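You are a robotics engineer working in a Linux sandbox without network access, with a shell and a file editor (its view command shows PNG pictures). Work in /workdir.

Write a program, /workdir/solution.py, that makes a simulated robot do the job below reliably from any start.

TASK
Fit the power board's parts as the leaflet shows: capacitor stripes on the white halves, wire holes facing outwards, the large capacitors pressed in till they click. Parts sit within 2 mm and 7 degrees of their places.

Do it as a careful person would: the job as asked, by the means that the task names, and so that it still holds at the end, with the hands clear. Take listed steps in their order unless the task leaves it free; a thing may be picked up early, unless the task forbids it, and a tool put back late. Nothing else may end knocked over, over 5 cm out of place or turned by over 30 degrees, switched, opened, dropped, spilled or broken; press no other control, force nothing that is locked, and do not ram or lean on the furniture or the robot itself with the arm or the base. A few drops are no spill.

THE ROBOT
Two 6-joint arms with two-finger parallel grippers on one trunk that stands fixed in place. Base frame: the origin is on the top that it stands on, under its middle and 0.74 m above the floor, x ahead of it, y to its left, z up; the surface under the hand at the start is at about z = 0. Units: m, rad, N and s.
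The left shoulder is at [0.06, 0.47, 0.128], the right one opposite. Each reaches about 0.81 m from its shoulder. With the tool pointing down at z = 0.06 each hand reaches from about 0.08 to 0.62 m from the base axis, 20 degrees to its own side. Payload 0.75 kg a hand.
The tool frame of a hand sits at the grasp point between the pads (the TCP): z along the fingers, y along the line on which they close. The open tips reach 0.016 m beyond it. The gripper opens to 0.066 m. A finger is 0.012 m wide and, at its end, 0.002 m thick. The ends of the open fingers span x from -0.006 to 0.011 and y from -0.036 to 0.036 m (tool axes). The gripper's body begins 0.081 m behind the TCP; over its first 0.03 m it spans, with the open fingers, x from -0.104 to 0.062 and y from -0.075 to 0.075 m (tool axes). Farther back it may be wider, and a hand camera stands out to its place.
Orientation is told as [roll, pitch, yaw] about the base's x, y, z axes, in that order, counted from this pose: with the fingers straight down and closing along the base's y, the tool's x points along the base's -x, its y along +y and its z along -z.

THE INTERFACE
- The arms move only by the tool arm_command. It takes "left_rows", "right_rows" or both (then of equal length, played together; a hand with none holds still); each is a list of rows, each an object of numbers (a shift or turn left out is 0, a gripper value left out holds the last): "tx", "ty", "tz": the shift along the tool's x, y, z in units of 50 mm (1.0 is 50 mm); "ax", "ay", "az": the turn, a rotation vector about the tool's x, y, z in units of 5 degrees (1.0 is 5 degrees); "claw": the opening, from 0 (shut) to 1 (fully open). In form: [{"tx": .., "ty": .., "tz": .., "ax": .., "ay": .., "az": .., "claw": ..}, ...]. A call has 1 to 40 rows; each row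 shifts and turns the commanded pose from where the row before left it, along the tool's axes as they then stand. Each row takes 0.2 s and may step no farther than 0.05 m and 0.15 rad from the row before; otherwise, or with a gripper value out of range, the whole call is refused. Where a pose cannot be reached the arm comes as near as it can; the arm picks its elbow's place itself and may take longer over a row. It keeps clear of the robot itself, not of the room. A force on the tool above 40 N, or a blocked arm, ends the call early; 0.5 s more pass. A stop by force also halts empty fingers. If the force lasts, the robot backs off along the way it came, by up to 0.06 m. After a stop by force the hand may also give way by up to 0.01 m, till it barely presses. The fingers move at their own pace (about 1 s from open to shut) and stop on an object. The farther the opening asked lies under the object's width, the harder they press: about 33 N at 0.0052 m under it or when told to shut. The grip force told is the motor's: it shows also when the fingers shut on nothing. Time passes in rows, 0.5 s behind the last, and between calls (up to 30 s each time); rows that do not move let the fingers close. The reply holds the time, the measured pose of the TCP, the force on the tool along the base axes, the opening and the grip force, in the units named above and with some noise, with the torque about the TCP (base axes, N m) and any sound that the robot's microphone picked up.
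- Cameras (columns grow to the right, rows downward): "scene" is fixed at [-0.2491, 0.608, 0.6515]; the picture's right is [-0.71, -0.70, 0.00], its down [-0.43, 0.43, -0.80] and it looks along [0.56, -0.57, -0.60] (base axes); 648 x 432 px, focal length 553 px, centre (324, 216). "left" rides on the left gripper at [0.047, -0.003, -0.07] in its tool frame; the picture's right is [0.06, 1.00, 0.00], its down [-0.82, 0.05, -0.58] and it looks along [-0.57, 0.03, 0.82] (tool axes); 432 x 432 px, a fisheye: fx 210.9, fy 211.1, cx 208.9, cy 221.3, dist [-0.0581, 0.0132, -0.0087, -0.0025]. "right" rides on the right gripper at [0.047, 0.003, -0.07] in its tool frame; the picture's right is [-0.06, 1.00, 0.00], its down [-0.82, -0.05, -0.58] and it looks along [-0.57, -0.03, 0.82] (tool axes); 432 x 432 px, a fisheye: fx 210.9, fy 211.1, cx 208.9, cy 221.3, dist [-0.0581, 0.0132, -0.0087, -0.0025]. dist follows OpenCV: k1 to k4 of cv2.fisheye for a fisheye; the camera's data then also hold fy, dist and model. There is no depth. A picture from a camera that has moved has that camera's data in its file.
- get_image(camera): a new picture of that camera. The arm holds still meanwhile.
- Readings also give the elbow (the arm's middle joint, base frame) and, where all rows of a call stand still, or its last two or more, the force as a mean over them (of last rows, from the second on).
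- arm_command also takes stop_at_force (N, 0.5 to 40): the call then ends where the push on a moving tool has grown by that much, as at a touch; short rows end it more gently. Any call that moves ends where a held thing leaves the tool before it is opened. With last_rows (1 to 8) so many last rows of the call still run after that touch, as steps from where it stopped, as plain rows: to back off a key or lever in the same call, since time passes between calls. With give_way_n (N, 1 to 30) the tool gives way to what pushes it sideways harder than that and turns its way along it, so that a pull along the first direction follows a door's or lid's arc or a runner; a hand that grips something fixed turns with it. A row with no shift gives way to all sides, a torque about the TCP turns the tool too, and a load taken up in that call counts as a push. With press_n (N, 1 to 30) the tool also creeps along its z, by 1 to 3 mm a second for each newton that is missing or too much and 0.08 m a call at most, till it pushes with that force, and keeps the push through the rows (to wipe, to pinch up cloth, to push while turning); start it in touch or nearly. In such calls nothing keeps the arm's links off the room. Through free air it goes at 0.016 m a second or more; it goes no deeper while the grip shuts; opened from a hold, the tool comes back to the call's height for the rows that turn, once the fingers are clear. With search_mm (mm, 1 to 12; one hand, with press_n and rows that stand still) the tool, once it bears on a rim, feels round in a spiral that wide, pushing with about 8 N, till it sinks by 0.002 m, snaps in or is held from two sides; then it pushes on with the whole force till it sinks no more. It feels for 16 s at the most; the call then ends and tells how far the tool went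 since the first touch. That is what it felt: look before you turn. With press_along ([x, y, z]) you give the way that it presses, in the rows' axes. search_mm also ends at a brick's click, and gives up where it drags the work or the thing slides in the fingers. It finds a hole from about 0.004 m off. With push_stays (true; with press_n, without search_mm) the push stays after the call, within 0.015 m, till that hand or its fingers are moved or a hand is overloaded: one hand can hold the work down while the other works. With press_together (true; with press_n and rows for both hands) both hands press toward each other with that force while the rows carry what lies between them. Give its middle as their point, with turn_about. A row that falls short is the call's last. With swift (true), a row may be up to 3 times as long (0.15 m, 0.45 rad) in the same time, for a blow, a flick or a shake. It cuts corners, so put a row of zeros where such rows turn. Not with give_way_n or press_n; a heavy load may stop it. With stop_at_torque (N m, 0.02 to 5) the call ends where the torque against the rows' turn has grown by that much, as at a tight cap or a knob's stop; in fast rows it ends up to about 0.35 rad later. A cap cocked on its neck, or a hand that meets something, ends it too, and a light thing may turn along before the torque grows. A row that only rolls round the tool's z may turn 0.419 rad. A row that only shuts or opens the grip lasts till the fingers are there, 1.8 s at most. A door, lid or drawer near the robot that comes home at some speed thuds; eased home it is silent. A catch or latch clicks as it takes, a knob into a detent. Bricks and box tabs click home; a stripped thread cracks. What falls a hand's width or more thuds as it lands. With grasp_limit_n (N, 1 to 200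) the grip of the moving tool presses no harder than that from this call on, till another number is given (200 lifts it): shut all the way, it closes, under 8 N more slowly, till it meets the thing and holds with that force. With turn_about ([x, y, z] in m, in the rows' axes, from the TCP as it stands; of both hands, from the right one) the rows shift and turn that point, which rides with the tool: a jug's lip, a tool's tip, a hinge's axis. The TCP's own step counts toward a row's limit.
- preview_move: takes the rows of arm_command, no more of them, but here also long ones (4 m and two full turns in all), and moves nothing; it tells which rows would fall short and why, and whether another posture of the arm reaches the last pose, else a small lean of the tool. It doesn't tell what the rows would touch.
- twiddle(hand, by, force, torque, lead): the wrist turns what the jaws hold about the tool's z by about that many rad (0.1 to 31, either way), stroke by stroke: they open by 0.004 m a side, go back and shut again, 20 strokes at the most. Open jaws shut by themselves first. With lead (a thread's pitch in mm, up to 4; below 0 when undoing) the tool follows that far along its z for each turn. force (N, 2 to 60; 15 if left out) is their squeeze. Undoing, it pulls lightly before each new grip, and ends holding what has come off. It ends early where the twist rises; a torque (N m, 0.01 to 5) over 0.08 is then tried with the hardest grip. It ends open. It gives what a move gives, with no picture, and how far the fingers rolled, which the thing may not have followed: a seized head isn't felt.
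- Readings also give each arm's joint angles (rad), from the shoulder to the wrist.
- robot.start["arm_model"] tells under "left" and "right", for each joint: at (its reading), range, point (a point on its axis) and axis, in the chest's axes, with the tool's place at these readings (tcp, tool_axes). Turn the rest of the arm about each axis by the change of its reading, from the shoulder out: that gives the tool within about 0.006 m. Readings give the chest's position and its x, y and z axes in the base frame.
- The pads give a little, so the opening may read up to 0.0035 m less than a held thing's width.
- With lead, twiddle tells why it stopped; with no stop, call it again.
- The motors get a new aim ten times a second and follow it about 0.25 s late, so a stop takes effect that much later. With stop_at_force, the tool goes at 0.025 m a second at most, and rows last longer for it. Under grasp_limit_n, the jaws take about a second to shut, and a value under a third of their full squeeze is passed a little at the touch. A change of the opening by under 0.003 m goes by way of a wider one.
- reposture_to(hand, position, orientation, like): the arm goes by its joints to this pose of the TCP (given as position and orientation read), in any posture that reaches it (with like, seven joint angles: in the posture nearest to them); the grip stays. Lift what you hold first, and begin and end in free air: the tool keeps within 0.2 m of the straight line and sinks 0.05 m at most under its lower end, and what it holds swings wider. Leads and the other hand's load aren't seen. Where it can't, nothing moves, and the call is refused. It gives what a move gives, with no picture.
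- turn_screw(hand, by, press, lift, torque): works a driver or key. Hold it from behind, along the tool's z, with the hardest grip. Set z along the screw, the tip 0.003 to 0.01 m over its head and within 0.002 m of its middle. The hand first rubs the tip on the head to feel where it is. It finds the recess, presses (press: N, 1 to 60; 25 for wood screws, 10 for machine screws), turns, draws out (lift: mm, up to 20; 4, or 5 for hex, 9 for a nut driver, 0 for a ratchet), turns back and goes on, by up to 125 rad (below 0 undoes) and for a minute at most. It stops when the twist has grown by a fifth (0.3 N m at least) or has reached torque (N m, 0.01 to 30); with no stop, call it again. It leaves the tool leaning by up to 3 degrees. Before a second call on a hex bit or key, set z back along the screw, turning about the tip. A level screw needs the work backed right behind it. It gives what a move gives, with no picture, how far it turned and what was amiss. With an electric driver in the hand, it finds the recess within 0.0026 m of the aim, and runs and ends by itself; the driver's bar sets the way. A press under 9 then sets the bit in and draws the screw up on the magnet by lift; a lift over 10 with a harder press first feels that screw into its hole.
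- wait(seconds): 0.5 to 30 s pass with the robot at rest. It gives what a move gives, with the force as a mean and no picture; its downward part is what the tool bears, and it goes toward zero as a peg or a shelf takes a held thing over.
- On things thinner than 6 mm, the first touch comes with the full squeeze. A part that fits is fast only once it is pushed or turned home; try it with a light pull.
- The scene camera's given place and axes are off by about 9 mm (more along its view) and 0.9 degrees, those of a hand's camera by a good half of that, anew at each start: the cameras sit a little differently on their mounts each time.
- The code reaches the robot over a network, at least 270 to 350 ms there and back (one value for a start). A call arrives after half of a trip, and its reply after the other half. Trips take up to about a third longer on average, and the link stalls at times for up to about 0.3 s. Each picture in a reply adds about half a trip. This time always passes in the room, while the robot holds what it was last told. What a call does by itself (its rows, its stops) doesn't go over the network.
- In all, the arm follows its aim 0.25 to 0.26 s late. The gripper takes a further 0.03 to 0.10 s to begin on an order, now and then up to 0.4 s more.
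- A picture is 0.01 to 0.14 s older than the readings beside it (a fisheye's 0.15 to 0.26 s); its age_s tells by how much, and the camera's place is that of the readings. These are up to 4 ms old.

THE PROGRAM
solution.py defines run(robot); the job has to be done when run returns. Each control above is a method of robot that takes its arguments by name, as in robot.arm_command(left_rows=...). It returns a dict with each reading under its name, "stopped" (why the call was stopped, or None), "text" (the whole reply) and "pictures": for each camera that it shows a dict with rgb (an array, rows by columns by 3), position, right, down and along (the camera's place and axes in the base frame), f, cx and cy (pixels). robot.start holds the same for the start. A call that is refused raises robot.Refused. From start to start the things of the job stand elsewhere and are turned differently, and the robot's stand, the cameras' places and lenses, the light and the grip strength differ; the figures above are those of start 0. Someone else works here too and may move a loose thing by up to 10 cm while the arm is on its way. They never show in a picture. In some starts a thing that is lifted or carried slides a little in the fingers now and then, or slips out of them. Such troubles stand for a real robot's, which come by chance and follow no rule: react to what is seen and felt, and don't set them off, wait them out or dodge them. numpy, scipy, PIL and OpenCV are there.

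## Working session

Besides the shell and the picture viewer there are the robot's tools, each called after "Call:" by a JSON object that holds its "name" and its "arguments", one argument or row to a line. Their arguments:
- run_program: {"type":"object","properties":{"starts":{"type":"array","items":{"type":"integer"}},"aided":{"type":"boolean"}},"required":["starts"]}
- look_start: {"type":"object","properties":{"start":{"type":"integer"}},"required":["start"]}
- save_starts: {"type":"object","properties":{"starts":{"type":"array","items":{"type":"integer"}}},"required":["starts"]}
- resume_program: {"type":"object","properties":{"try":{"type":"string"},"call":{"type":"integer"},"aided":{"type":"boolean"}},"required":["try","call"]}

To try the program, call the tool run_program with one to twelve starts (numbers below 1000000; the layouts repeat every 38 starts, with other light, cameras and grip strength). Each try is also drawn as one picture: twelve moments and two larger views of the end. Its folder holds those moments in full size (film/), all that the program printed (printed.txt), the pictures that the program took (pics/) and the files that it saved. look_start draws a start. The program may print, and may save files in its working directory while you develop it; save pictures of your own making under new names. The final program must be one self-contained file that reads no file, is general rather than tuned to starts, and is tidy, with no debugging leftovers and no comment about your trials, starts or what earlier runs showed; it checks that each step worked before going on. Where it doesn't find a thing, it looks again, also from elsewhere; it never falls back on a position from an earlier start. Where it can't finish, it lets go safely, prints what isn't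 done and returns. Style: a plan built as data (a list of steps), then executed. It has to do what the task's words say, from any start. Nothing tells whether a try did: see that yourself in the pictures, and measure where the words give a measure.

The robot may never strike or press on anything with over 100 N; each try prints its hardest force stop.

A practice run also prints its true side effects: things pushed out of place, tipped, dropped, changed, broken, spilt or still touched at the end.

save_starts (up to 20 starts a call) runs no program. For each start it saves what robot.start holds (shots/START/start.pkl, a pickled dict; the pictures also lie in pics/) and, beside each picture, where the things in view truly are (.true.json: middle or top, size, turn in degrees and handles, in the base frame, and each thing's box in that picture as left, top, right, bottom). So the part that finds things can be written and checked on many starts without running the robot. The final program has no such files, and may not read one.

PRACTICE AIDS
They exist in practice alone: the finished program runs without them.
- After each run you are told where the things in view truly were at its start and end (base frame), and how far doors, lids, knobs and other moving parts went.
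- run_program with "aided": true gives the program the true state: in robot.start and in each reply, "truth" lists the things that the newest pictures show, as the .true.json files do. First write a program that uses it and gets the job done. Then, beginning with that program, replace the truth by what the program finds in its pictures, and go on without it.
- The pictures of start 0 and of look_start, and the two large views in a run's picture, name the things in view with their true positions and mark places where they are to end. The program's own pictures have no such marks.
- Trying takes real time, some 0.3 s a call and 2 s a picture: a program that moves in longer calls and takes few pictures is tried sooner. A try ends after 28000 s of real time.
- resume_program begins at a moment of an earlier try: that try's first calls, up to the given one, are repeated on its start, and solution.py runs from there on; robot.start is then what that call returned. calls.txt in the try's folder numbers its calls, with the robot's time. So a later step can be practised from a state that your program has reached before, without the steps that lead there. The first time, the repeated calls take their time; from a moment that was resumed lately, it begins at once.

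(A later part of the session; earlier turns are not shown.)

```bash
cd /workdir/dev; python k2.py 029_start4 right 1310 1353; python k2.py 029_start4 left 1328 1349;  python k2.py 029_start4 right 1383 1412; python k2.py 029_start4 left 1393 1412
```

```text
1310.2 582 arm 5 [ 293.6 -234.2   42.5] dq [ 4 -6  3 -4  3  2] F [0 1 2] M [-0.11  0.14 -0.02] w24.7 
1311.5 583 arm 2 [ 293.5 -234.5   39. ] dq [-1 -5  2 -4  2 -5] F [0 0 3] M [-0.09  0.11 -0.02] w24.7 
1312.7 584 arm 1 [ 292.6 -234.4   37.5] dq [ -2 -10   3  -6   0   2] F [-3 -2  0] M [-0.46  0.04  0.  ] w12.7 
1336.5 592 arm 3 [ 290.3 -241.4   28.6] dq [12  4 13  1  5 16] F [4 1 8] M [-0.12  0.01  0.08] w12.7 
1337.8 593 arm 2 [ 286.8 -247.2   29.2] dq [ -2 -15  15   4 -10  -1] F [4 2 7] M [-1.01  0.   -0.03] w12.7 
1339.0 594 arm 2 [ 286.2 -253.2   31.3] dq [ -3  -1  13   3 -12   1] F [-2 -2 19] M [-0.47  0.05  0.02] w12.7 
1340.3 595 arm 2 [ 287.3 -257.2   33.4] dq [  1   6  12  10 -19 -10] F [-1 -3 14] M [-0.81  0.15  0.  ] w12.7 
1341.8 596 arm 2 [ 287.6 -260.1   34.7] dq [0 0 0 0 0 0] F [-1 -2  5] M [ 0.08  0.1  -0.1 ] w12.5 STOP
1343.9 598 rep 0 [ 286.7 -257.8   34.6] dq [-7 -3  2 -4 -1 -7] F [-3 -1 14] M [-0.59 -0.14 -0.11] w12.5 
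1348.7 601 arm 3 [ 284.8 -257.5   34.6] dq [  0 -13  -4  -3   0  -3] F [0 0 5] M [ 0.25  0.03 -0.1 ] w12.2 
1350.1 602 arm 1 [ 283.9 -257.7   34.3] dq [ -3 -12  -5   2   1  -4] F [ 1  4 -1] M [ 0.    0.01 -0.06] w23.4 
1351.5 603 arm 3 [ 284.  -276.4   69.4] dq [ -2 -17 -15  -1   4   2] F [ 1  0 -4] M [ 0.05 -0.14 -0.1 ] w20.5 
1352.8 604 arm 1 [ 284.7 -277.3   69.9] dq [ -2 -17 -11   8   0  -4] F [ 1  0 -4] M [ 0.04 -0.11 -0.08] w26.5 
1329.2 587 arm 5 [ 438.1 -181.7   32.1] dq [ -2 -11   0   3  -8  -6] F [ 0 -1  2] M [0.11 0.1  0.01] w0.0 
1330.5 588 arm 2 [ 440.1 -180.9   30.3] dq [  0 -14   1 -24  -9  18] F [-2  4  2] M [0.04 0.02 0.01] w0.0 
1331.8 589 arm 2 [ 439.8 -181.7   35.1] dq [  2 -16  -8 -14  -7  14] F [-8 12  2] M [-0.07 -0.12  0.  ] w0.0 
1333.0 590 arm 2 [ 439.8 -182.6   28.9] dq [  1  -4  -9 -16  10  13] F [2 0 5] M [0.09 0.01 0.01] w0.0 
1334.6 591 arm 4 [ 437.9 -173.5   23.1] dq [ 4 63 31  2 25 -5] F [-4  7 28] M [-0.35 -0.09 -0.02] w0.0 
1342.8 597 rep 0 [ 437.9 -172.3   17.7] dq [-1 -4  0  4 -1 -6] F [-1  2  7] M [0.1  0.1  0.04] w0.0 
1345.3 599 arm 3 [ 438.  -172.4   17.7] dq [  0 -27  -6   4  -3   0] F [ 2 -3 -1] M [-0.05  0.03 -0.01] w0.0 
1347.3 600 arm 5 [ 438.8 -181.    69.9] dq [  1 -44 -14   9  -8  -7] F [-1  0 -5] M [-0.15 -0.04 -0.04] w0.0 
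1383.1 615 arm 2 [ 263.7 -263.8   37.3] dq [ 0 -4  2  7 -3 -9] F [1 0 2] M [-0.12  0.12  0.06] w24.7 
1384.5 616 arm 1 [ 262.9 -264.4   36.6] dq [ 2 -4 -2  4 -2 -4] F [3 1 5] M [ 0.65  0.12 -0.02] w12.7 
1398.8 623 arm 3 [ 261.7 -266.2   28.3] dq [ -9   7   4 -15   0   6] F [-3 -1 18] M [0.05 0.07 0.02] w13.0 
1400.0 624 arm 2 [ 261.7 -271.8   29.4] dq [-21 -10   8  -6  -5 -22] F [4 8 3] M [-0.35  0.13 -0.16] w13.0 
1401.3 625 arm 2 [ 262.7 -278.1   31.3] dq [-21   1   9 -10  -7 -37] F [ 1  4 15] M [-0.54  0.23 -0.19] w13.0 
1402.5 626 arm 2 [ 263.8 -282.5   33. ] dq [-18   7  10  -8  -4 -42] F [ 1  5 13] M [-0.21  0.12 -0.29] w13.0 
1403.8 627 arm 2 [ 265.5 -286.1   34.3] dq [ -7  24  16  -8 -15 -42] F [-4 -2 32] M [-0.7  -0.06 -0.17] w13.0 
1405.7 628 arm 5 [ 265.2 -289.6   40.7] dq [  2 -22 -16   3   5  -7] F [ 0 -1 -4] M [ 0.28 -0.1  -0.17] w12.5 
    pic right 629
1408.2 630 arm 6 [ 265.5 -288.8   52.3] dq [  5 -20 -13   9   5 -18] F [ 1 -1 -4] M [ 0.3  -0.14 -0.1 ] w12.5 
    pic right 631
1393.2 619 arm 2 [ 402.6 -185.2   30.5] dq [ -2 -11  -8   6  -4  -1] F [-4  5  1] M [-0.02 -0.09 -0.01] w0.0 
1394.4 620 arm 2 [ 402.3 -185.6   31.2] dq [ -1 -13 -22   1   6  -4] F [ 1 -2  1] M [ 0.13  0.04 -0.06] w0.0 
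1395.7 621 arm 2 [ 401.7 -184.7   23.8] dq [ -1 -10 -14   4  -3  -5] F [-7 12  1] M [-0.14 -0.13  0.04] w0.0 
1397.4 622 arm 4 [ 397.1 -179.5   18. ] dq [ -3  53  33 -14  40   5] F [ 1 -6 23] M [-0.55 -0.24  0.07] w0.0 
    pic right 629
    pic right 631
1410.3 632 arm 4 [ 397.3 -179.2   18.2] dq [  1 -20 -22  -1  10  -2] F [  7 -11   2] M [ 0.2   0.08 -0.04] w0.0 
```

View /workdir/runs/029_start4/film.png

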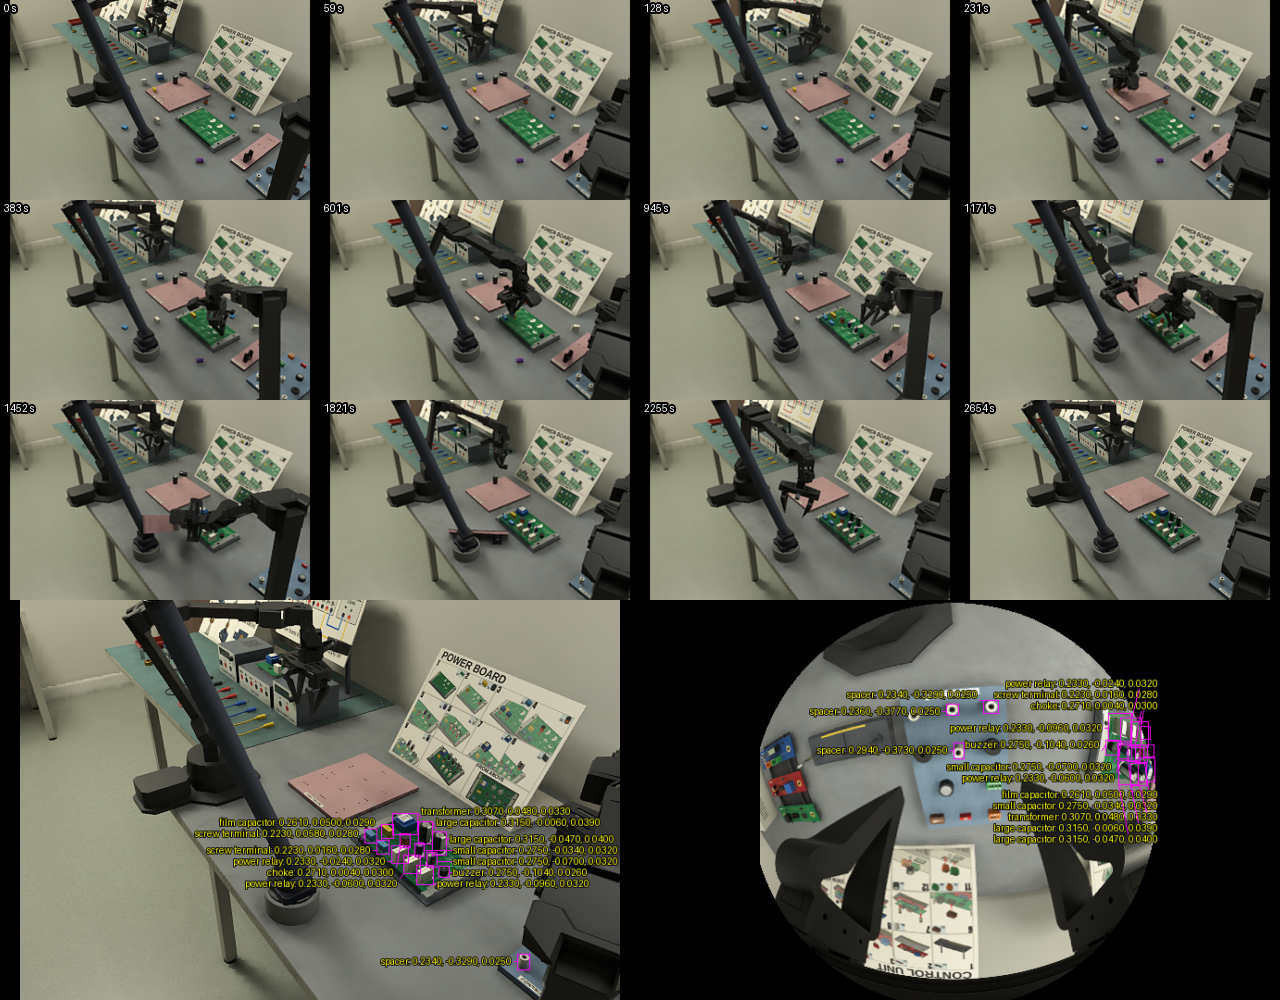

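```bash
cd /workdir/dev; cat k1.py; sed -n 30,80p lib.py; cat ../src/47_fit.py
```

```text
from lib import *
run,what=sys.argv[1:3]; times=[float(t) for t in sys.argv[3:]]
L,K,V,items=kept(run); ims=[]
for t in times:
    w,c,kind,make=min((it for it in items if it[0]==what),key=lambda it:abs(it[1]-t)); f=make(); print(w,c,kind,f.share[:2],f.score[:3],f.centre[0]/MM); explain(f)
    row=[fit(overlay(f,n),300) for n in range(len(f.glimpses))]; ims+=row
sheet(ims,len(row) if len(row)>1 else 4)
            p=e['rep']['pictures'][e['cam']]
            if p['rgb'] is None:
                f=files[len(out)]; assert e['cam'] in f; p={**p,'rgb':cv2.imread(f)[...,::-1]}
            v=View(p,K[e['cam']].grey if e['cam'] in K else None); v.read=last; v.tag=e.get('tag'); v.truth=e['rep'].get('truth'); out.append(v); v.name=e['cam']; v.call=i+1; v.hands=e.get('hands')
            if e['cam'] in K:
                v.arm=K[e['cam']]; v.joints=v.arm.nominal_joints(v.told@inverse(v.arm.told_mount)); v.opening=last[e['cam']+'_grip_width']; v.pose=v.arm.camera(v.joints)
        else: last=e['rep']
    return L,K,out
def gam(im,g=0.6): return np.clip((im/255.)**g*255,0,255).astype(np.uint8)
def crop(v,c,half=0.035,n=300,camera=None):
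    M=v.pose if camera is None else camera
    c=np.array(c,float); z=unit(c-M[:3,3]); x=unit(M[:3,0]-z*(z@M[:3,0])); y=np.cross(z,x)
    a,b=np.meshgrid(*[np.linspace(-half,half,n)]*2)
    uv=v.pixels(c+a[...,None]*x+b[...,None]*y,M).astype(np.float32)
    return cv2.remap(v.rgb,uv[...,0],uv[...,1],cv2.INTER_CUBIC)
def sheet(ims,cols,k=1): mont([np.ascontiguousarray(i[...,::-1]) for i in ims],k,cols)
def blockers_of(v):
    return fingers(round(v.opening,3)).at(v.arm.tool(v.joints)) if v.arm is not None else Solids()
def overlay(fits,n,i=0,k=3,plain=False):
    g=fits.glimpses[n]
    im=cv2.resize(gam(g.rgb),None,fx=k,fy=k,interpolation=cv2.INTER_CUBIC)
    if plain: return im
    import copy; f=copy.copy(fits); f.keep([i])
    _,R,eyes=f.stance(n); P,D,Ln,sorts,seen=f.kind.model.outline(eyes)
    X=(P-eyes[:,None])@R.transpose(0,2,1); uv,free=g.project(X)
    for p,s,t in zip(uv[0],(seen&free)[0],sorts[0]):
        if s: cv2.circle(im,tuple(int(x) for x in ((p+0.5)*k-0.5)*16),int(6*k),[(0,255,0),(255,0,0),(255,255,0),(0,255,255)][t],-1,cv2.LINE_AA,4)
    return im
def close_sets(runs=(7,11,21,22,23,25,4,36)):
    for run in runs:
        L,K,V=load(f'016_start{run}'); T={}
        for v in V:
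            for t in v.truth or []: T[(t['name'],tuple(t['centre']))]=t
        for t in L['start']['truth']: T[(t['name'],tuple(t['centre']))]=t
        for tag in dict.fromkeys(v.tag for v in V if isinstance(v.tag,tuple)):
            yield run,T[tag],[v for v in V if v.tag==tag],[v for v in V if v.tag in('survey','cal')]
def explain(f,i=0):
    import copy; f=copy.copy(f); f.keep([i]); s='prior %.0f'%-(f.firmness*f.strayed**2).sum()
    for n,g in enumerate(f.glimpses):
        h,_,uv,nr,lk,l,sort=g.edge_points(*f.stance(n)); _,d,w=g.pair(uv,nr,lk); fo=w*np.exp(-d**2)
        h,uv,c,a=g.surface_points(*f.stance(n)); x,y=np.rint(uv).astype(int).T
        s+=' |'+''.join(' %s %.0f/%.0f'%('FCMP'[j],(fo*l)[sort==j].sum(),l[sort==j].sum()) for j in range(4))+' col %.0f/%.0f'%((a*g.matches[c,y,x]).sum(),(a*TELLING[c]).sum())
    print('%.0f'%f.score[0],s,(f.strayed[0,9:]/MM).round(1))
def blockers_of(v):
    if v.arm is None: return Solids()
    B=(fingers(round(v.opening,3))+PALM[[0,2,3]]).at(v.arm.tool(v.joints))
    for h,(M,o,q) in (v.hands or {}).items():
        if h!=v.name: B=B+together(v.others[h].bodies(q,hand(round(o,3))))
    return B+POST+together(k.base for k in v.others.values())+v.arm.bodies(v.joints,Solids())[1]
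_load=load
def load(run):


# ---------------------------------------------------------------- fitting models to pictures

DIRECTIONS = 8
TELLING = np.array([telling for _, _, telling in COLOURS.values()])


def likeness(tint, colour, lenience=1):
    """How well each pixel matches a colour, from 0 to 1."""
    mean, scatter = np.array(COLOURS[colour][:2], np.float32)
    away = (((tint - mean) / (scatter * lenience)) ** 2).sum(-1)
    return 1 / (1 + away * away * away / 20)


def turns(vectors):
    """The rotation matrices of many rotation vectors."""
    angle = np.maximum(np.linalg.norm(vectors, axis=-1), 1e-9)[:, None, None]
    K = np.cross(AXES, vectors[:, None]) / angle
    return AXES + np.sin(angle) * K + (1 - np.cos(angle)) * K @ K


def slopes(image):
    return cv2.Scharr(image, -1, 1, 0) / 32, cv2.Scharr(image, -1, 0, 1) / 32


def crests(strength, across, level, least, allowed=True):
    """Where a strength peaks across its line: x, y, the normal, and a weight from 0 to 1."""
    least = np.maximum(least * level, 2.2 * np.percentile(strength, 30))
    y, x = np.nonzero((strength > least) & allowed)
    normal = np.c_[np.cos(across[y, x]), np.sin(across[y, x])]
    places, peak = np.c_[x, y], strength[y, x]
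    before, after = sample(strength, places - normal), sample(strength, places + normal)
    places = places + normal * ((before - after) / np.minimum(before - 2 * peak + after, -1e-9) / 2)[:, None]
    return np.c_[places, normal, peak ** 2 / (peak ** 2 + (1.5 * least[y, x]) ** 2)][(peak >= before) & (peak > after)]


def edges_and_lines(rgb):
    """A picture's edge points and the points of its thin lines, as crests tells them."""
    level = cv2.GaussianBlur(rgb.mean(-1), (0, 0), 2) + 30
    gx, gy = slopes(cv2.GaussianBlur(rgb, (0, 0), 0.9))
    xx, xy, yy = ((a * b).mean(-1) for a, b in ((gx, gx), (gx, gy), (gy, gy)))
    edges = crests(np.sqrt((xx + yy + np.hypot(xx - yy, 2 * xy)) / 2), np.arctan2(2 * xy, xx - yy) / 2, level, 0.01)
    gx, gy = slopes(cv2.GaussianBlur(rgb.mean(-1), (0, 0), 1.1))
    (xx, xy), (_, yy) = slopes(gx), slopes(gy)
    bend = (abs(xx + yy) + np.hypot(xx - yy, 2 * xy)) / 2
    across = np.arctan2(2 * xy, xx - yy) / 2 + np.pi / 2 * (xx + yy < 0)
    return edges, crests(bend, across, level, 0.003, np.hypot(gx, gy) < 1.3 * bend)


class Glimpse:
    """The piece of a picture around one place, redrawn without the lens' bend, with its features and colours.

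    All is told in one frame: that of the room, or that of a tool. The picture may have slid
    by about `slide`. If it is `swayed`, its camera shares an unknown shift with other glimpses.
    Colours need `lenience` where the hand shades them or the board tints them.
    """

    def __init__(self, view, centre, radius, slide, frame=np.eye(4), swayed=False, blockers=Solids(), lenience=1):
        camera = inverse(frame) @ view.pose
        self.eye, self.sway, self.slide = camera[:3, 3], swayed * frame[:3, :3].T, slide
        self.distance = np.linalg.norm(centre - self.eye)
        along = (centre - self.eye) / self.distance
        right = unit(np.cross(camera[:3, 1], along))
        self.axes = np.stack([right, np.cross(along, right), along], 1)
        self.focal = 1.25 * view.focal[0]
        self.half = int(min(self.focal * radius / self.distance, 170))
        grid = np.arange(-self.half, self.half + 1) / self.focal
        rays = unit(np.stack(np.broadcast_arrays(grid, grid[:, None], 1.0), -1)) @ self.axes.T
        uv = view.pixels(self.eye + rays, camera).astype(np.float32)
        self.rgb = cv2.remap(view.rgb.astype(np.float32), uv, None, cv2.INTER_CUBIC).clip(0, 255)
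        tint = tints(cv2.GaussianBlur(self.rgb, (0, 0), 0.8), view.grey)
        self.matches = np.stack([telling * likeness(tint, colour, lenience) + likeness(tint, colour, max(lenience, 1.5)) - 1
                                 for colour, telling in zip(COLOURS, TELLING.tolist())])
        coarse = rays[::3, ::3]
        blockers = (view.blockers + blockers).at(inverse(frame))
        depth = blockers.in_cone(self.eye, along, 1.5 * self.half / self.focal).first_hit(self.eye, coarse.reshape(-1, 3))
        depth = np.minimum(depth.reshape(coarse.shape[:2]), 9) * view.shows(uv[::3, ::3])
        depth[[0, -1]] = depth[:, [0, -1]] = 0
        self.depth = cv2.erode(depth, np.ones((2, 2)), anchor=(0, 0)) / MM
        edges, lines = edges_and_lines(self.rgb)
        self.features = np.vstack([[[1e4, 1e4, 1, 0, 0]], edges, lines]).astype(np.float32)
        self.nearest = np.stack(self._lookups(edges, 1) + self._lookups(lines, 1 + len(edges)))

    def _lookups(self, features, first):
        """For each direction and pixel, the number of the nearest feature that runs about that way."""
        size, maps = 2 * self.half + 1, []
        x, y = np.rint(features[:, :2]).clip(0, size - 1).astype(int).T
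        for angle in np.arange(DIRECTIONS) * np.pi / DIRECTIONS:
            chosen = np.nonzero(abs(features[:, 2:4] @ [np.cos(angle), np.sin(angle)]) > np.cos(27 * DEG))[0]
            numbers = np.zeros((size, size), np.int32)
            numbers[y[chosen], x[chosen]] = chosen + first
            labels = cv2.distanceTransformWithLabels((numbers == 0).astype(np.uint8), cv2.DIST_L2, 3,
                                                     labelType=cv2.DIST_LABEL_PIXEL)[1]
            maps.append(np.r_[0, numbers[numbers > 0]].astype(np.int32)[labels])
        return maps

    def closeness(self, reach):
        """For each direction and pixel, how near and strong a feature is, from 0 to 1."""
        x, y, _, _, weight = self.features.T
        steps = np.arange(2 * self.half + 1, dtype=np.float32)
        squared = (x[self.nearest] - steps) ** 2 + (y[self.nearest] - steps[:, None]) ** 2
        return weight[self.nearest] / (1 + squared / reach ** 2) ** 2

    def project(self, X):
        """The pixels of points in the view's axes (mm), and whether nothing blocks them."""
        uv = X[..., :2] * (self.focal / np.maximum(X[..., 2:], 1)) + self.half
        cells = uv.clip(0, 2 * self.half).astype(int) // 3
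        return uv, self.depth[cells[..., 1], cells[..., 0]] > np.sqrt((X * X).sum(-1)) - 1.5

    def edge_points(self, model, R, eyes):
        """The edge points in sight, for the model's turns into this view and the eye's places in the model's
        frame: the guess's number, the place, the pixel, the normal, the lookup, the length and the sort."""
        points, directions, lengths, sorts, seen = model.outline(eyes)
        X = (points - eyes[:, None]) @ R.transpose(0, 2, 1)
        uv, free = self.project(X)
        h, n = np.nonzero(seen & free)
        X, T, sorts = X[h, n], (directions.astype(np.float32) @ R.transpose(0, 2, 1))[h, n], sorts[h, n]
        run = T[:, :2] - X[:, :2] / X[:, 2:] * T[:, 2:]
        short = np.hypot(run[:, 0], run[:, 1]) + 1e-6
        normal = np.c_[-run[:, 1], run[:, 0]] / short[:, None]
        sector = np.rint(np.arctan2(normal[:, 1], normal[:, 0]) * DIRECTIONS / np.pi).astype(int) % DIRECTIONS
        return h, X, uv[h, n], normal, sector + DIRECTIONS * (sorts == PIN), lengths[n] * short * self.focal / X[:, 2], sorts

    def pair(self, uv, normal, lookup):
        """Pairs edge points with features: the miss across the edge, the whole distance, and a weight."""
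        x, y = np.rint(uv).astype(int).T
        feature = self.features[self.nearest[lookup, y, x]]
        way = feature[:, :2] - uv
        miss = (way * normal).sum(1)
        distance = np.maximum(abs(miss), np.hypot(way[:, 0], way[:, 1]) - 0.8)
        return miss, distance, feature[:, 4] * (normal * feature[:, 2:4]).sum(1) ** 8

    def surface_points(self, model, R, eyes):
        """The surface points in sight: the guess's number, the pixel, the colour and the area."""
        points, normals, areas, colours = model.faces
        facing = eyes @ normals.T - (points * normals).sum(1)
        h, n = np.nonzero(facing > 0)
        ways = eyes[h] - points[n]
        X = -np.einsum("pij,pj->pi", R[h], ways)
        uv, free = self.project(X)
        free &= ~model.covered(points[n], ways)
        h, n = h[free], n[free]
        return h, uv[free], colours[n], areas[n] * facing[h, n] * self.focal ** 2 / X[free, 2] ** 3


class Fits:
    """Many guesses at one part's pose, which are drawn towards the edges in some glimpses.

    A guess has these unknowns: a turn and a shift, the cameras' common sway, and each picture's slide.
    """

    AREA_WORTH = 0.12
    SCANT = 100.0
    PULL = np.array([0.5, 1.0, 1.0, 1.5])
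    WORTH = np.array([0.8, 1.0, 1.5, 3.0])
    EXPECTED = np.array([0.25, 0.4, 0.35, 0.15])

    def __init__(self, kind, glimpses, R, centre, doubt, sway=2 * MM):
        """Doubt tells how far the turns about and the shifts along the frame's axes may be off."""
        self.kind, self.glimpses, self.R = kind, glimpses, np.array(R, float).reshape(-1, 3, 3)
        count = len(self.R)
        others = np.r_[[sway] * 3, np.repeat([glimpse.slide for glimpse in glimpses], 2)]
        self.firmness = np.c_[np.broadcast_to(doubt, (count, 6)), np.tile(others, (count, 1))] ** -2.0
        self.centre, self.strayed = np.broadcast_to(centre, (count, 3)).copy(), np.zeros_like(self.firmness)
        self.bonus, self.score, self.share = np.zeros((3, count))

    def keep(self, index):
        for name in ("R", "centre", "firmness", "strayed", "bonus", "score", "share"):
            setattr(self, name, getattr(self, name)[index])
        return self

    def vary(self, changes):
        """Replaces each guess by copies of it that are turned in their own axes."""
        count = len(self.R)
        self.keep(np.repeat(np.arange(count), len(changes)))
        self.R = self.R @ np.tile(changes, (count, 1, 1))
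        return self

    def shake(self, copies, angle, distance):
        """Replaces each guess by itself and by copies that are a little off, as far as the doubts allow.

        Swayed cameras go along with the shift in z, since they can't tell it from their own.
        """
        count = len(self.R)
        self.keep(np.repeat(np.arange(count), copies))
        spread = np.minimum(np.r_[[angle] * 3, np.ones(3) * distance], self.firmness[:, :6] ** -0.5)
        steps = np.random.default_rng(0).normal(size=spread.shape) * spread * (np.arange(count * copies) % copies > 0)[:, None]
        self.strayed[:, 9:] *= ~steps.any(1)[:, None]
        return self._move(np.c_[steps, steps[:, 5:] * self.glimpses[-1].sway[2], 0 * self.strayed[:, 9:]])

    def _move(self, steps):
        self.R, self.centre, self.strayed = turns(steps[:, :3]) @ self.R, self.centre + steps[:, 3:6], self.strayed + steps
        return self

    def pose(self, i=0):
        return pose(self.R[i], self.centre[i] - self.R[i] @ self.kind.middle)

    def stance(self, number):
        """The guesses as one glimpse sees them: model, turns and the eye's places in the model's frame (mm)."""
        glimpse, slid = self.glimpses[number], self.strayed[:, 9 + 2 * number:11 + 2 * number]
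        way = glimpse.eye + self.strayed[:, 6:9] @ glimpse.sway.T - slid @ glimpse.axes[:, :2].T - self.centre
        eyes = (np.einsum("hij,hi->hj", self.R, way) + self.kind.middle) / MM
        return self.kind.model, (glimpse.axes.T @ self.R).astype(np.float32), eyes.astype(np.float32)

    def scan(self, shifts, count):
        """Moves each guess by the one of these shifts that suits it best, and keeps that many guesses."""
        guesses = len(self.R)
        score = self.bonus[:, None] - ((self.strayed[:, None, 3:6] + shifts) ** 2 * self.firmness[:, None, 3:6]).sum(-1)
        for number, glimpse in enumerate(self.glimpses):
            slid = np.rint(shifts @ glimpse.axes[:, :2] * glimpse.focal / glimpse.distance).astype(int)
            rim = abs(slid).max() + 1
            maps = np.concatenate([glimpse.closeness(4.0 * 0.14 / glimpse.distance), glimpse.matches])
            maps = np.pad(maps, ((0, 0), (rim, rim), (rim, rim)))
            steps = np.array([1, maps.shape[2]])
            h, _, uv, _, lookup, length, sort = glimpse.edge_points(*self.stance(number))
            g, spots, colour, area = glimpse.surface_points(*self.stance(number))
            score -= np.bincount(h, length * (self.WORTH * self.EXPECTED)[sort], guesses)[:, None]
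            places = (np.rint(np.vstack([uv, spots])).astype(int) + rim) @ steps + np.r_[lookup, colour + 2 * DIRECTIONS] * maps[0].size
            worth = np.r_[length * self.WORTH[sort], area * self.AREA_WORTH].astype(np.float32)
            table = csr_array((worth, (np.r_[h, g], places)), (guesses, maps.size))
            score += np.stack([table @ np.roll(maps.ravel(), -step) for step in slid @ steps], 1)
        steps = np.zeros_like(self.strayed)
        steps[:, 3:6] = shifts[score.argmax(1)]
        return self._move(steps).keep(np.argsort(-score.max(1))[:count])

    def draw(self, *reaches):
        """One step for each reach: the distance in pixels up to which a feature pulls."""
        count, size = self.strayed.shape
        damping = np.diag(np.r_[[0.25] * 3, [0.006] * (size - 3)] ** -2.0)
        for reach in reaches:
            A, b = self.firmness[:, :, None] * np.eye(size), -self.firmness * self.strayed
            for number, glimpse in enumerate(self.glimpses):
                model, R, eyes = self.stance(number)
                h, X, uv, normal, lookup, length, sort = glimpse.edge_points(model, R, eyes)
                miss, distance, weight = glimpse.pair(uv, normal, lookup)
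                slope = np.c_[normal, -(normal * X[:, :2]).sum(1) / X[:, 2]] * (glimpse.focal / X[:, 2:] / MM)
                lever = X * MM - np.einsum("hij,hj->hi", R, self.kind.middle - eyes * MM)[h]
                push, twist = slope @ glimpse.axes.T, np.cross(lever, slope) @ glimpse.axes.T
                weight = weight * length * self.PULL[sort] / (1 + (distance / reach) ** 2) ** 2
                rows = np.zeros((count, np.bincount(h, minlength=1).max() + 1, 12))
                rows[h, np.arange(len(h)) - np.searchsorted(h, h)] = (
                    np.c_[twist, push, -push @ glimpse.sway, slope[:, :2], miss] * (np.sqrt(weight / 6) / max(reach / 2, 0.6))[:, None])
                product, used = rows.transpose(0, 2, 1) @ rows, np.r_[:9, 9 + 2 * number:11 + 2 * number]
                A[:, used[:, None], used] += product[:, :11, :11]
                b[:, used] += product[:, :11, 11]
            self._move(np.linalg.solve(A + damping, b[..., None])[..., 0])
        return self

    def rank(self, reach, count):
        """Scores the guesses and keeps that many of the best, leaving out those that are alike."""
        score, most = self.bonus - (self.firmness * self.strayed ** 2).sum(1), self.SCANT
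        for number, glimpse in enumerate(self.glimpses):
            h, _, uv, normal, lookup, length, sort = glimpse.edge_points(*self.stance(number))
            _, distance, weight = glimpse.pair(uv, normal, lookup)
            found, length = weight * np.exp(-(distance / reach) ** 2), length * self.WORTH[sort]
            score = score + np.bincount(h, length * (found - self.EXPECTED[sort]), len(score))
            most = most + np.bincount(h, length * (1 - self.EXPECTED[sort]), len(score))
            h, uv, colour, area = glimpse.surface_points(*self.stance(number))
            x, y = np.rint(uv).astype(int).T
            score = score + self.AREA_WORTH * np.bincount(h, area * glimpse.matches[colour, y, x], len(score))
            most = most + self.AREA_WORTH * np.bincount(h, area * TELLING[colour], len(score))
        self.score, self.share, kept = score, score / most, []
        for i in np.argsort(-score):
            turned, away = np.einsum("hij,ij->h", self.R[kept], self.R[i]), abs(self.centre[kept] - self.centre[i])
            if not ((turned > 2.98) & (away.max(1, initial=0) < 0.002)).any():
                kept.append(i)
            if len(kept) == count:
                break
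        return self.keep(kept)
```

```bash
cd /workdir; grep -h " seat " runs/029_start*/trace.txt | awk '{print}' | grep -c .; for s in 1 6 27 29 0; do echo "-- $s"; grep -B4 "does not sit" runs/029_start$s/trace.txt | cut -c1-150 | grep -v "^--"; done | head -70
```

```text
377
-- 1
1172   peck aim [0. 0.] hover [-0.4 -0.5  0.4] [ 1.2 -0.9  0.9] end [-0.5 -0.7  0.2] [-0.  -1.2 -5.1] F6
1174   bear 7 [-0.6 -1.1  0.2] [-0.1 -1.   0.9] F13
1190  seat screw terminal 2 -0.16 False true [ -0.9 -44.1] z-21.4 yaw -10 tilt 90
1201  seat screw terminal 4 -0.18 False true [ -0.9 -44.1] z-21.4 yaw -10 tilt 90
1201  TROUBLE the screw terminal at (-80, -52) mm of the board does not sit well ['fit', 'advance', 'confirm']
2634  seat large capacitor 4 0.46 [ 0.2 -0.4  0.5] [ 0.3 -0.1  1.1] true [2. 0.] z+1.1 yaw 0 tilt 1
2634  == make sure of the screw terminal at (-80, -52) mm of the board cpu 308
2645  seat screw terminal 2 -0.13 False true [44. -0.] z+0.6 yaw 0 tilt 0
2656  seat screw terminal 4 -0.27 False true [44. -0.] z+0.6 yaw 0 tilt 0
2656  TROUBLE the screw terminal at (-80, -52) mm of the board does not sit well ['fit', 'advance', 'confirm']
-- 6
 609   peck aim [0. 0.] hover [0.1 0.1 0. ] [-0.2  0.2  1.6] end [ 0.1 -0.  -0.1] [ 0.2  0.1 -4. ] F3
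 610   bear 7 [ 0.1 -0.  -0.1] [ 0.2 -0.  -0.5] F12
 625  seat screw terminal 2 0.51 [ 0.8  1.7 -0. ] [-0.2 -0.2  1.8] true [1.9 0.2] z+0.6 yaw -0 tilt 0
 633  seat screw terminal 4 0.53 [  -1.2    1.2 -179.8] [ 0.1 -0.2  0.8] true [1.9 0.2] z+0.6 yaw -0 tilt 0
 633  TROUBLE the screw terminal at (-80, -52) mm of the board does not sit well ['fit', 'advance', 'confirm']
 722   peck aim [0. 0.] hover [-0.  -0.1 -0. ] [ 0.3 -0.2  1.3] end [-0.2  0.5  0.1] [-0.6 -0.2 -4.1] F2
 724   bear 7 [-0.2  0.5  0.1] [-0.6 -0.   0.6] F13
 734  seat screw terminal 2 0.49 [ -0.6  -0.3 179.5] [ 0.2 -0.4  0.9] true [2. 0.] z+0.6 yaw -0 tilt 0
 745  seat screw terminal 4 0.53 [ -0.5  -2.1 179.9] [ 0.2 -0.2  0.8] true [2. 0.] z+0.6 yaw -0 tilt 0
 745  TROUBLE the screw terminal at (-80, -52) mm of the board does not sit well ['fit', 'advance', 'confirm']
 837   peck aim [0. 0.] hover [-0.2  0.1 -0.1] [-0.3  0.5  2.8] end [-0.3 -0.3 -0.1] [ 0.1  0.3 -5.2] F1
 839   bear 7 [-0.2 -0.2 -0. ] [ 0.1 -0.1 -0.6] F10
 853  seat screw terminal 2 0.54 [0.1 1.8 0.1] [-0.2 -0.1  1.9] true [1.9 0.2] z+0.6 yaw -0 tilt 0
 861  seat screw terminal 4 0.53 [  -1.6    0.6 -179.6] [-0.1 -0.1  0.7] true [1.9 0.2] z+0.6 yaw -0 tilt 0
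 861  TROUBLE the screw terminal at (-80, -52) mm of the board does not sit well ['fit', 'advance', 'confirm']
 960   peck aim [0. 0.] hover [ 0.2  0.4 -0.3] [-0.7 -0.2  2.7] end [ 0.2 -0.2 -0.4] [ 0.2  0.7 -3.4] F2
 961   bear 7 [-0.5  0.1 -0.8] [ 0.2  0.8 -1. ] F3
 978  seat screw terminal 2 0.55 [ 0.2  1.4 -0. ] [ 0.1 -0.2  1.4] true [1.8 0.3] z+0.6 yaw -0 tilt 0
 987  seat screw terminal 4 0.55 [  1.5  -1.  180. ] [ 0.2 -0.2  0.5] true [1.8 0.3] z+0.6 yaw -0 tilt 0
 987  TROUBLE the screw terminal at (-80, -52) mm of the board does not sit well ['fit', 'advance', 'confirm']
1089   peck aim [0.  0.3] hover [-0.3  0.6 -0.2] [-1.9  1.4  9.8] end [-0.8 -0.7 -0.2] [ 0.1  0.2 -2.9] F3
1090   bear 7 [-0.7 -0.8 -0.2] [-0.2  0.3 -0.9] F10
1104  seat screw terminal 2 0.56 [-0.   1.  -0.4] [-0.5 -0.1  2.1] true [1.9 0.2] z+0.6 yaw -1 tilt 0
1112  seat screw terminal 4 0.54 [  0.4  -0.  179.6] [-0.2 -0.1  0.8] true [1.9 0.2] z+0.6 yaw -1 tilt 0
1112  TROUBLE the screw terminal at (-80, -52) mm of the board does not sit well ['fit', 'advance', 'confirm']
-- 27
1488   peck aim [0. 0.] hover [ 0.   0.6 -0.3] [-0.4 -0.3 -2.4] end [0.1 0.8 0.1] [-0.7 -0.2 -5.2] F1
1489   bear 7 [ 0.1  1.3 -0. ] [-0.8 -0.4  0.3] F10
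1505  seat heat sink 2 -0.19 False true [ 1.9 74.4] z-30.8 yaw 4 tilt 90
1514  seat heat sink 4 -0.11 False true [ 43.3 124.1] z-30.8 yaw 4 tilt 90
1514  TROUBLE the heat sink at (72, 42) mm of the board does not sit well ['fit', 'advance', 'confirm']
-- 29
1546   peck aim [0. 0.] hover [-0.2  0.4 -0. ] [-0.2 -0.7 -0.8] end [ 0.1  0.6 -0.1] [ 0.2 -0.5 -4.1] F4
1547   bear 7 [-0.2  0.8 -0.1] [-0.1 -0.4  0.6] F13
1563  seat heat sink 2 -0.11 False true [ 3.5 73.7] z-30.8 yaw -0 tilt 90
1574  seat heat sink 4 -0.08 False true [ 3.5 73.7] z-30.8 yaw -0 tilt 90
1574  TROUBLE the heat sink at (72, 42) mm of the board does not sit well ['fit', 'advance', 'confirm']
-- 0
```

```bash
cd /workdir; wc -l src/*.py; ls runs | tail -20
```

```text
   100 src/10_geometry.py
    90 src/15_solids.py
   114 src/20_view.py
   135 src/30_kinematics.py
   196 src/35_arm.py
    57 src/37_travel.py
   189 src/40_board.py
    46 src/41_pattern.py
   230 src/45_models.py
    66 src/46_kinds.py
   270 src/47_fit.py
   210 src/50_survey.py
   117 src/60_cell.py
   193 src/62_bench.py
   171 src/65_grasps.py
   246 src/70_handling.py
   180 src/72_blocks.py
   148 src/75_fitting.py
   145 src/80_job.py
  2903 total
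025_start7
025_start8
026_start1
027_start2
027_start3
027_start7
028_start35
028_start4
029_start0
029_start1
029_start14
029_start2
029_start24
029_start27
029_start29
029_start30
029_start36
029_start4
029_start6
029_start9
```

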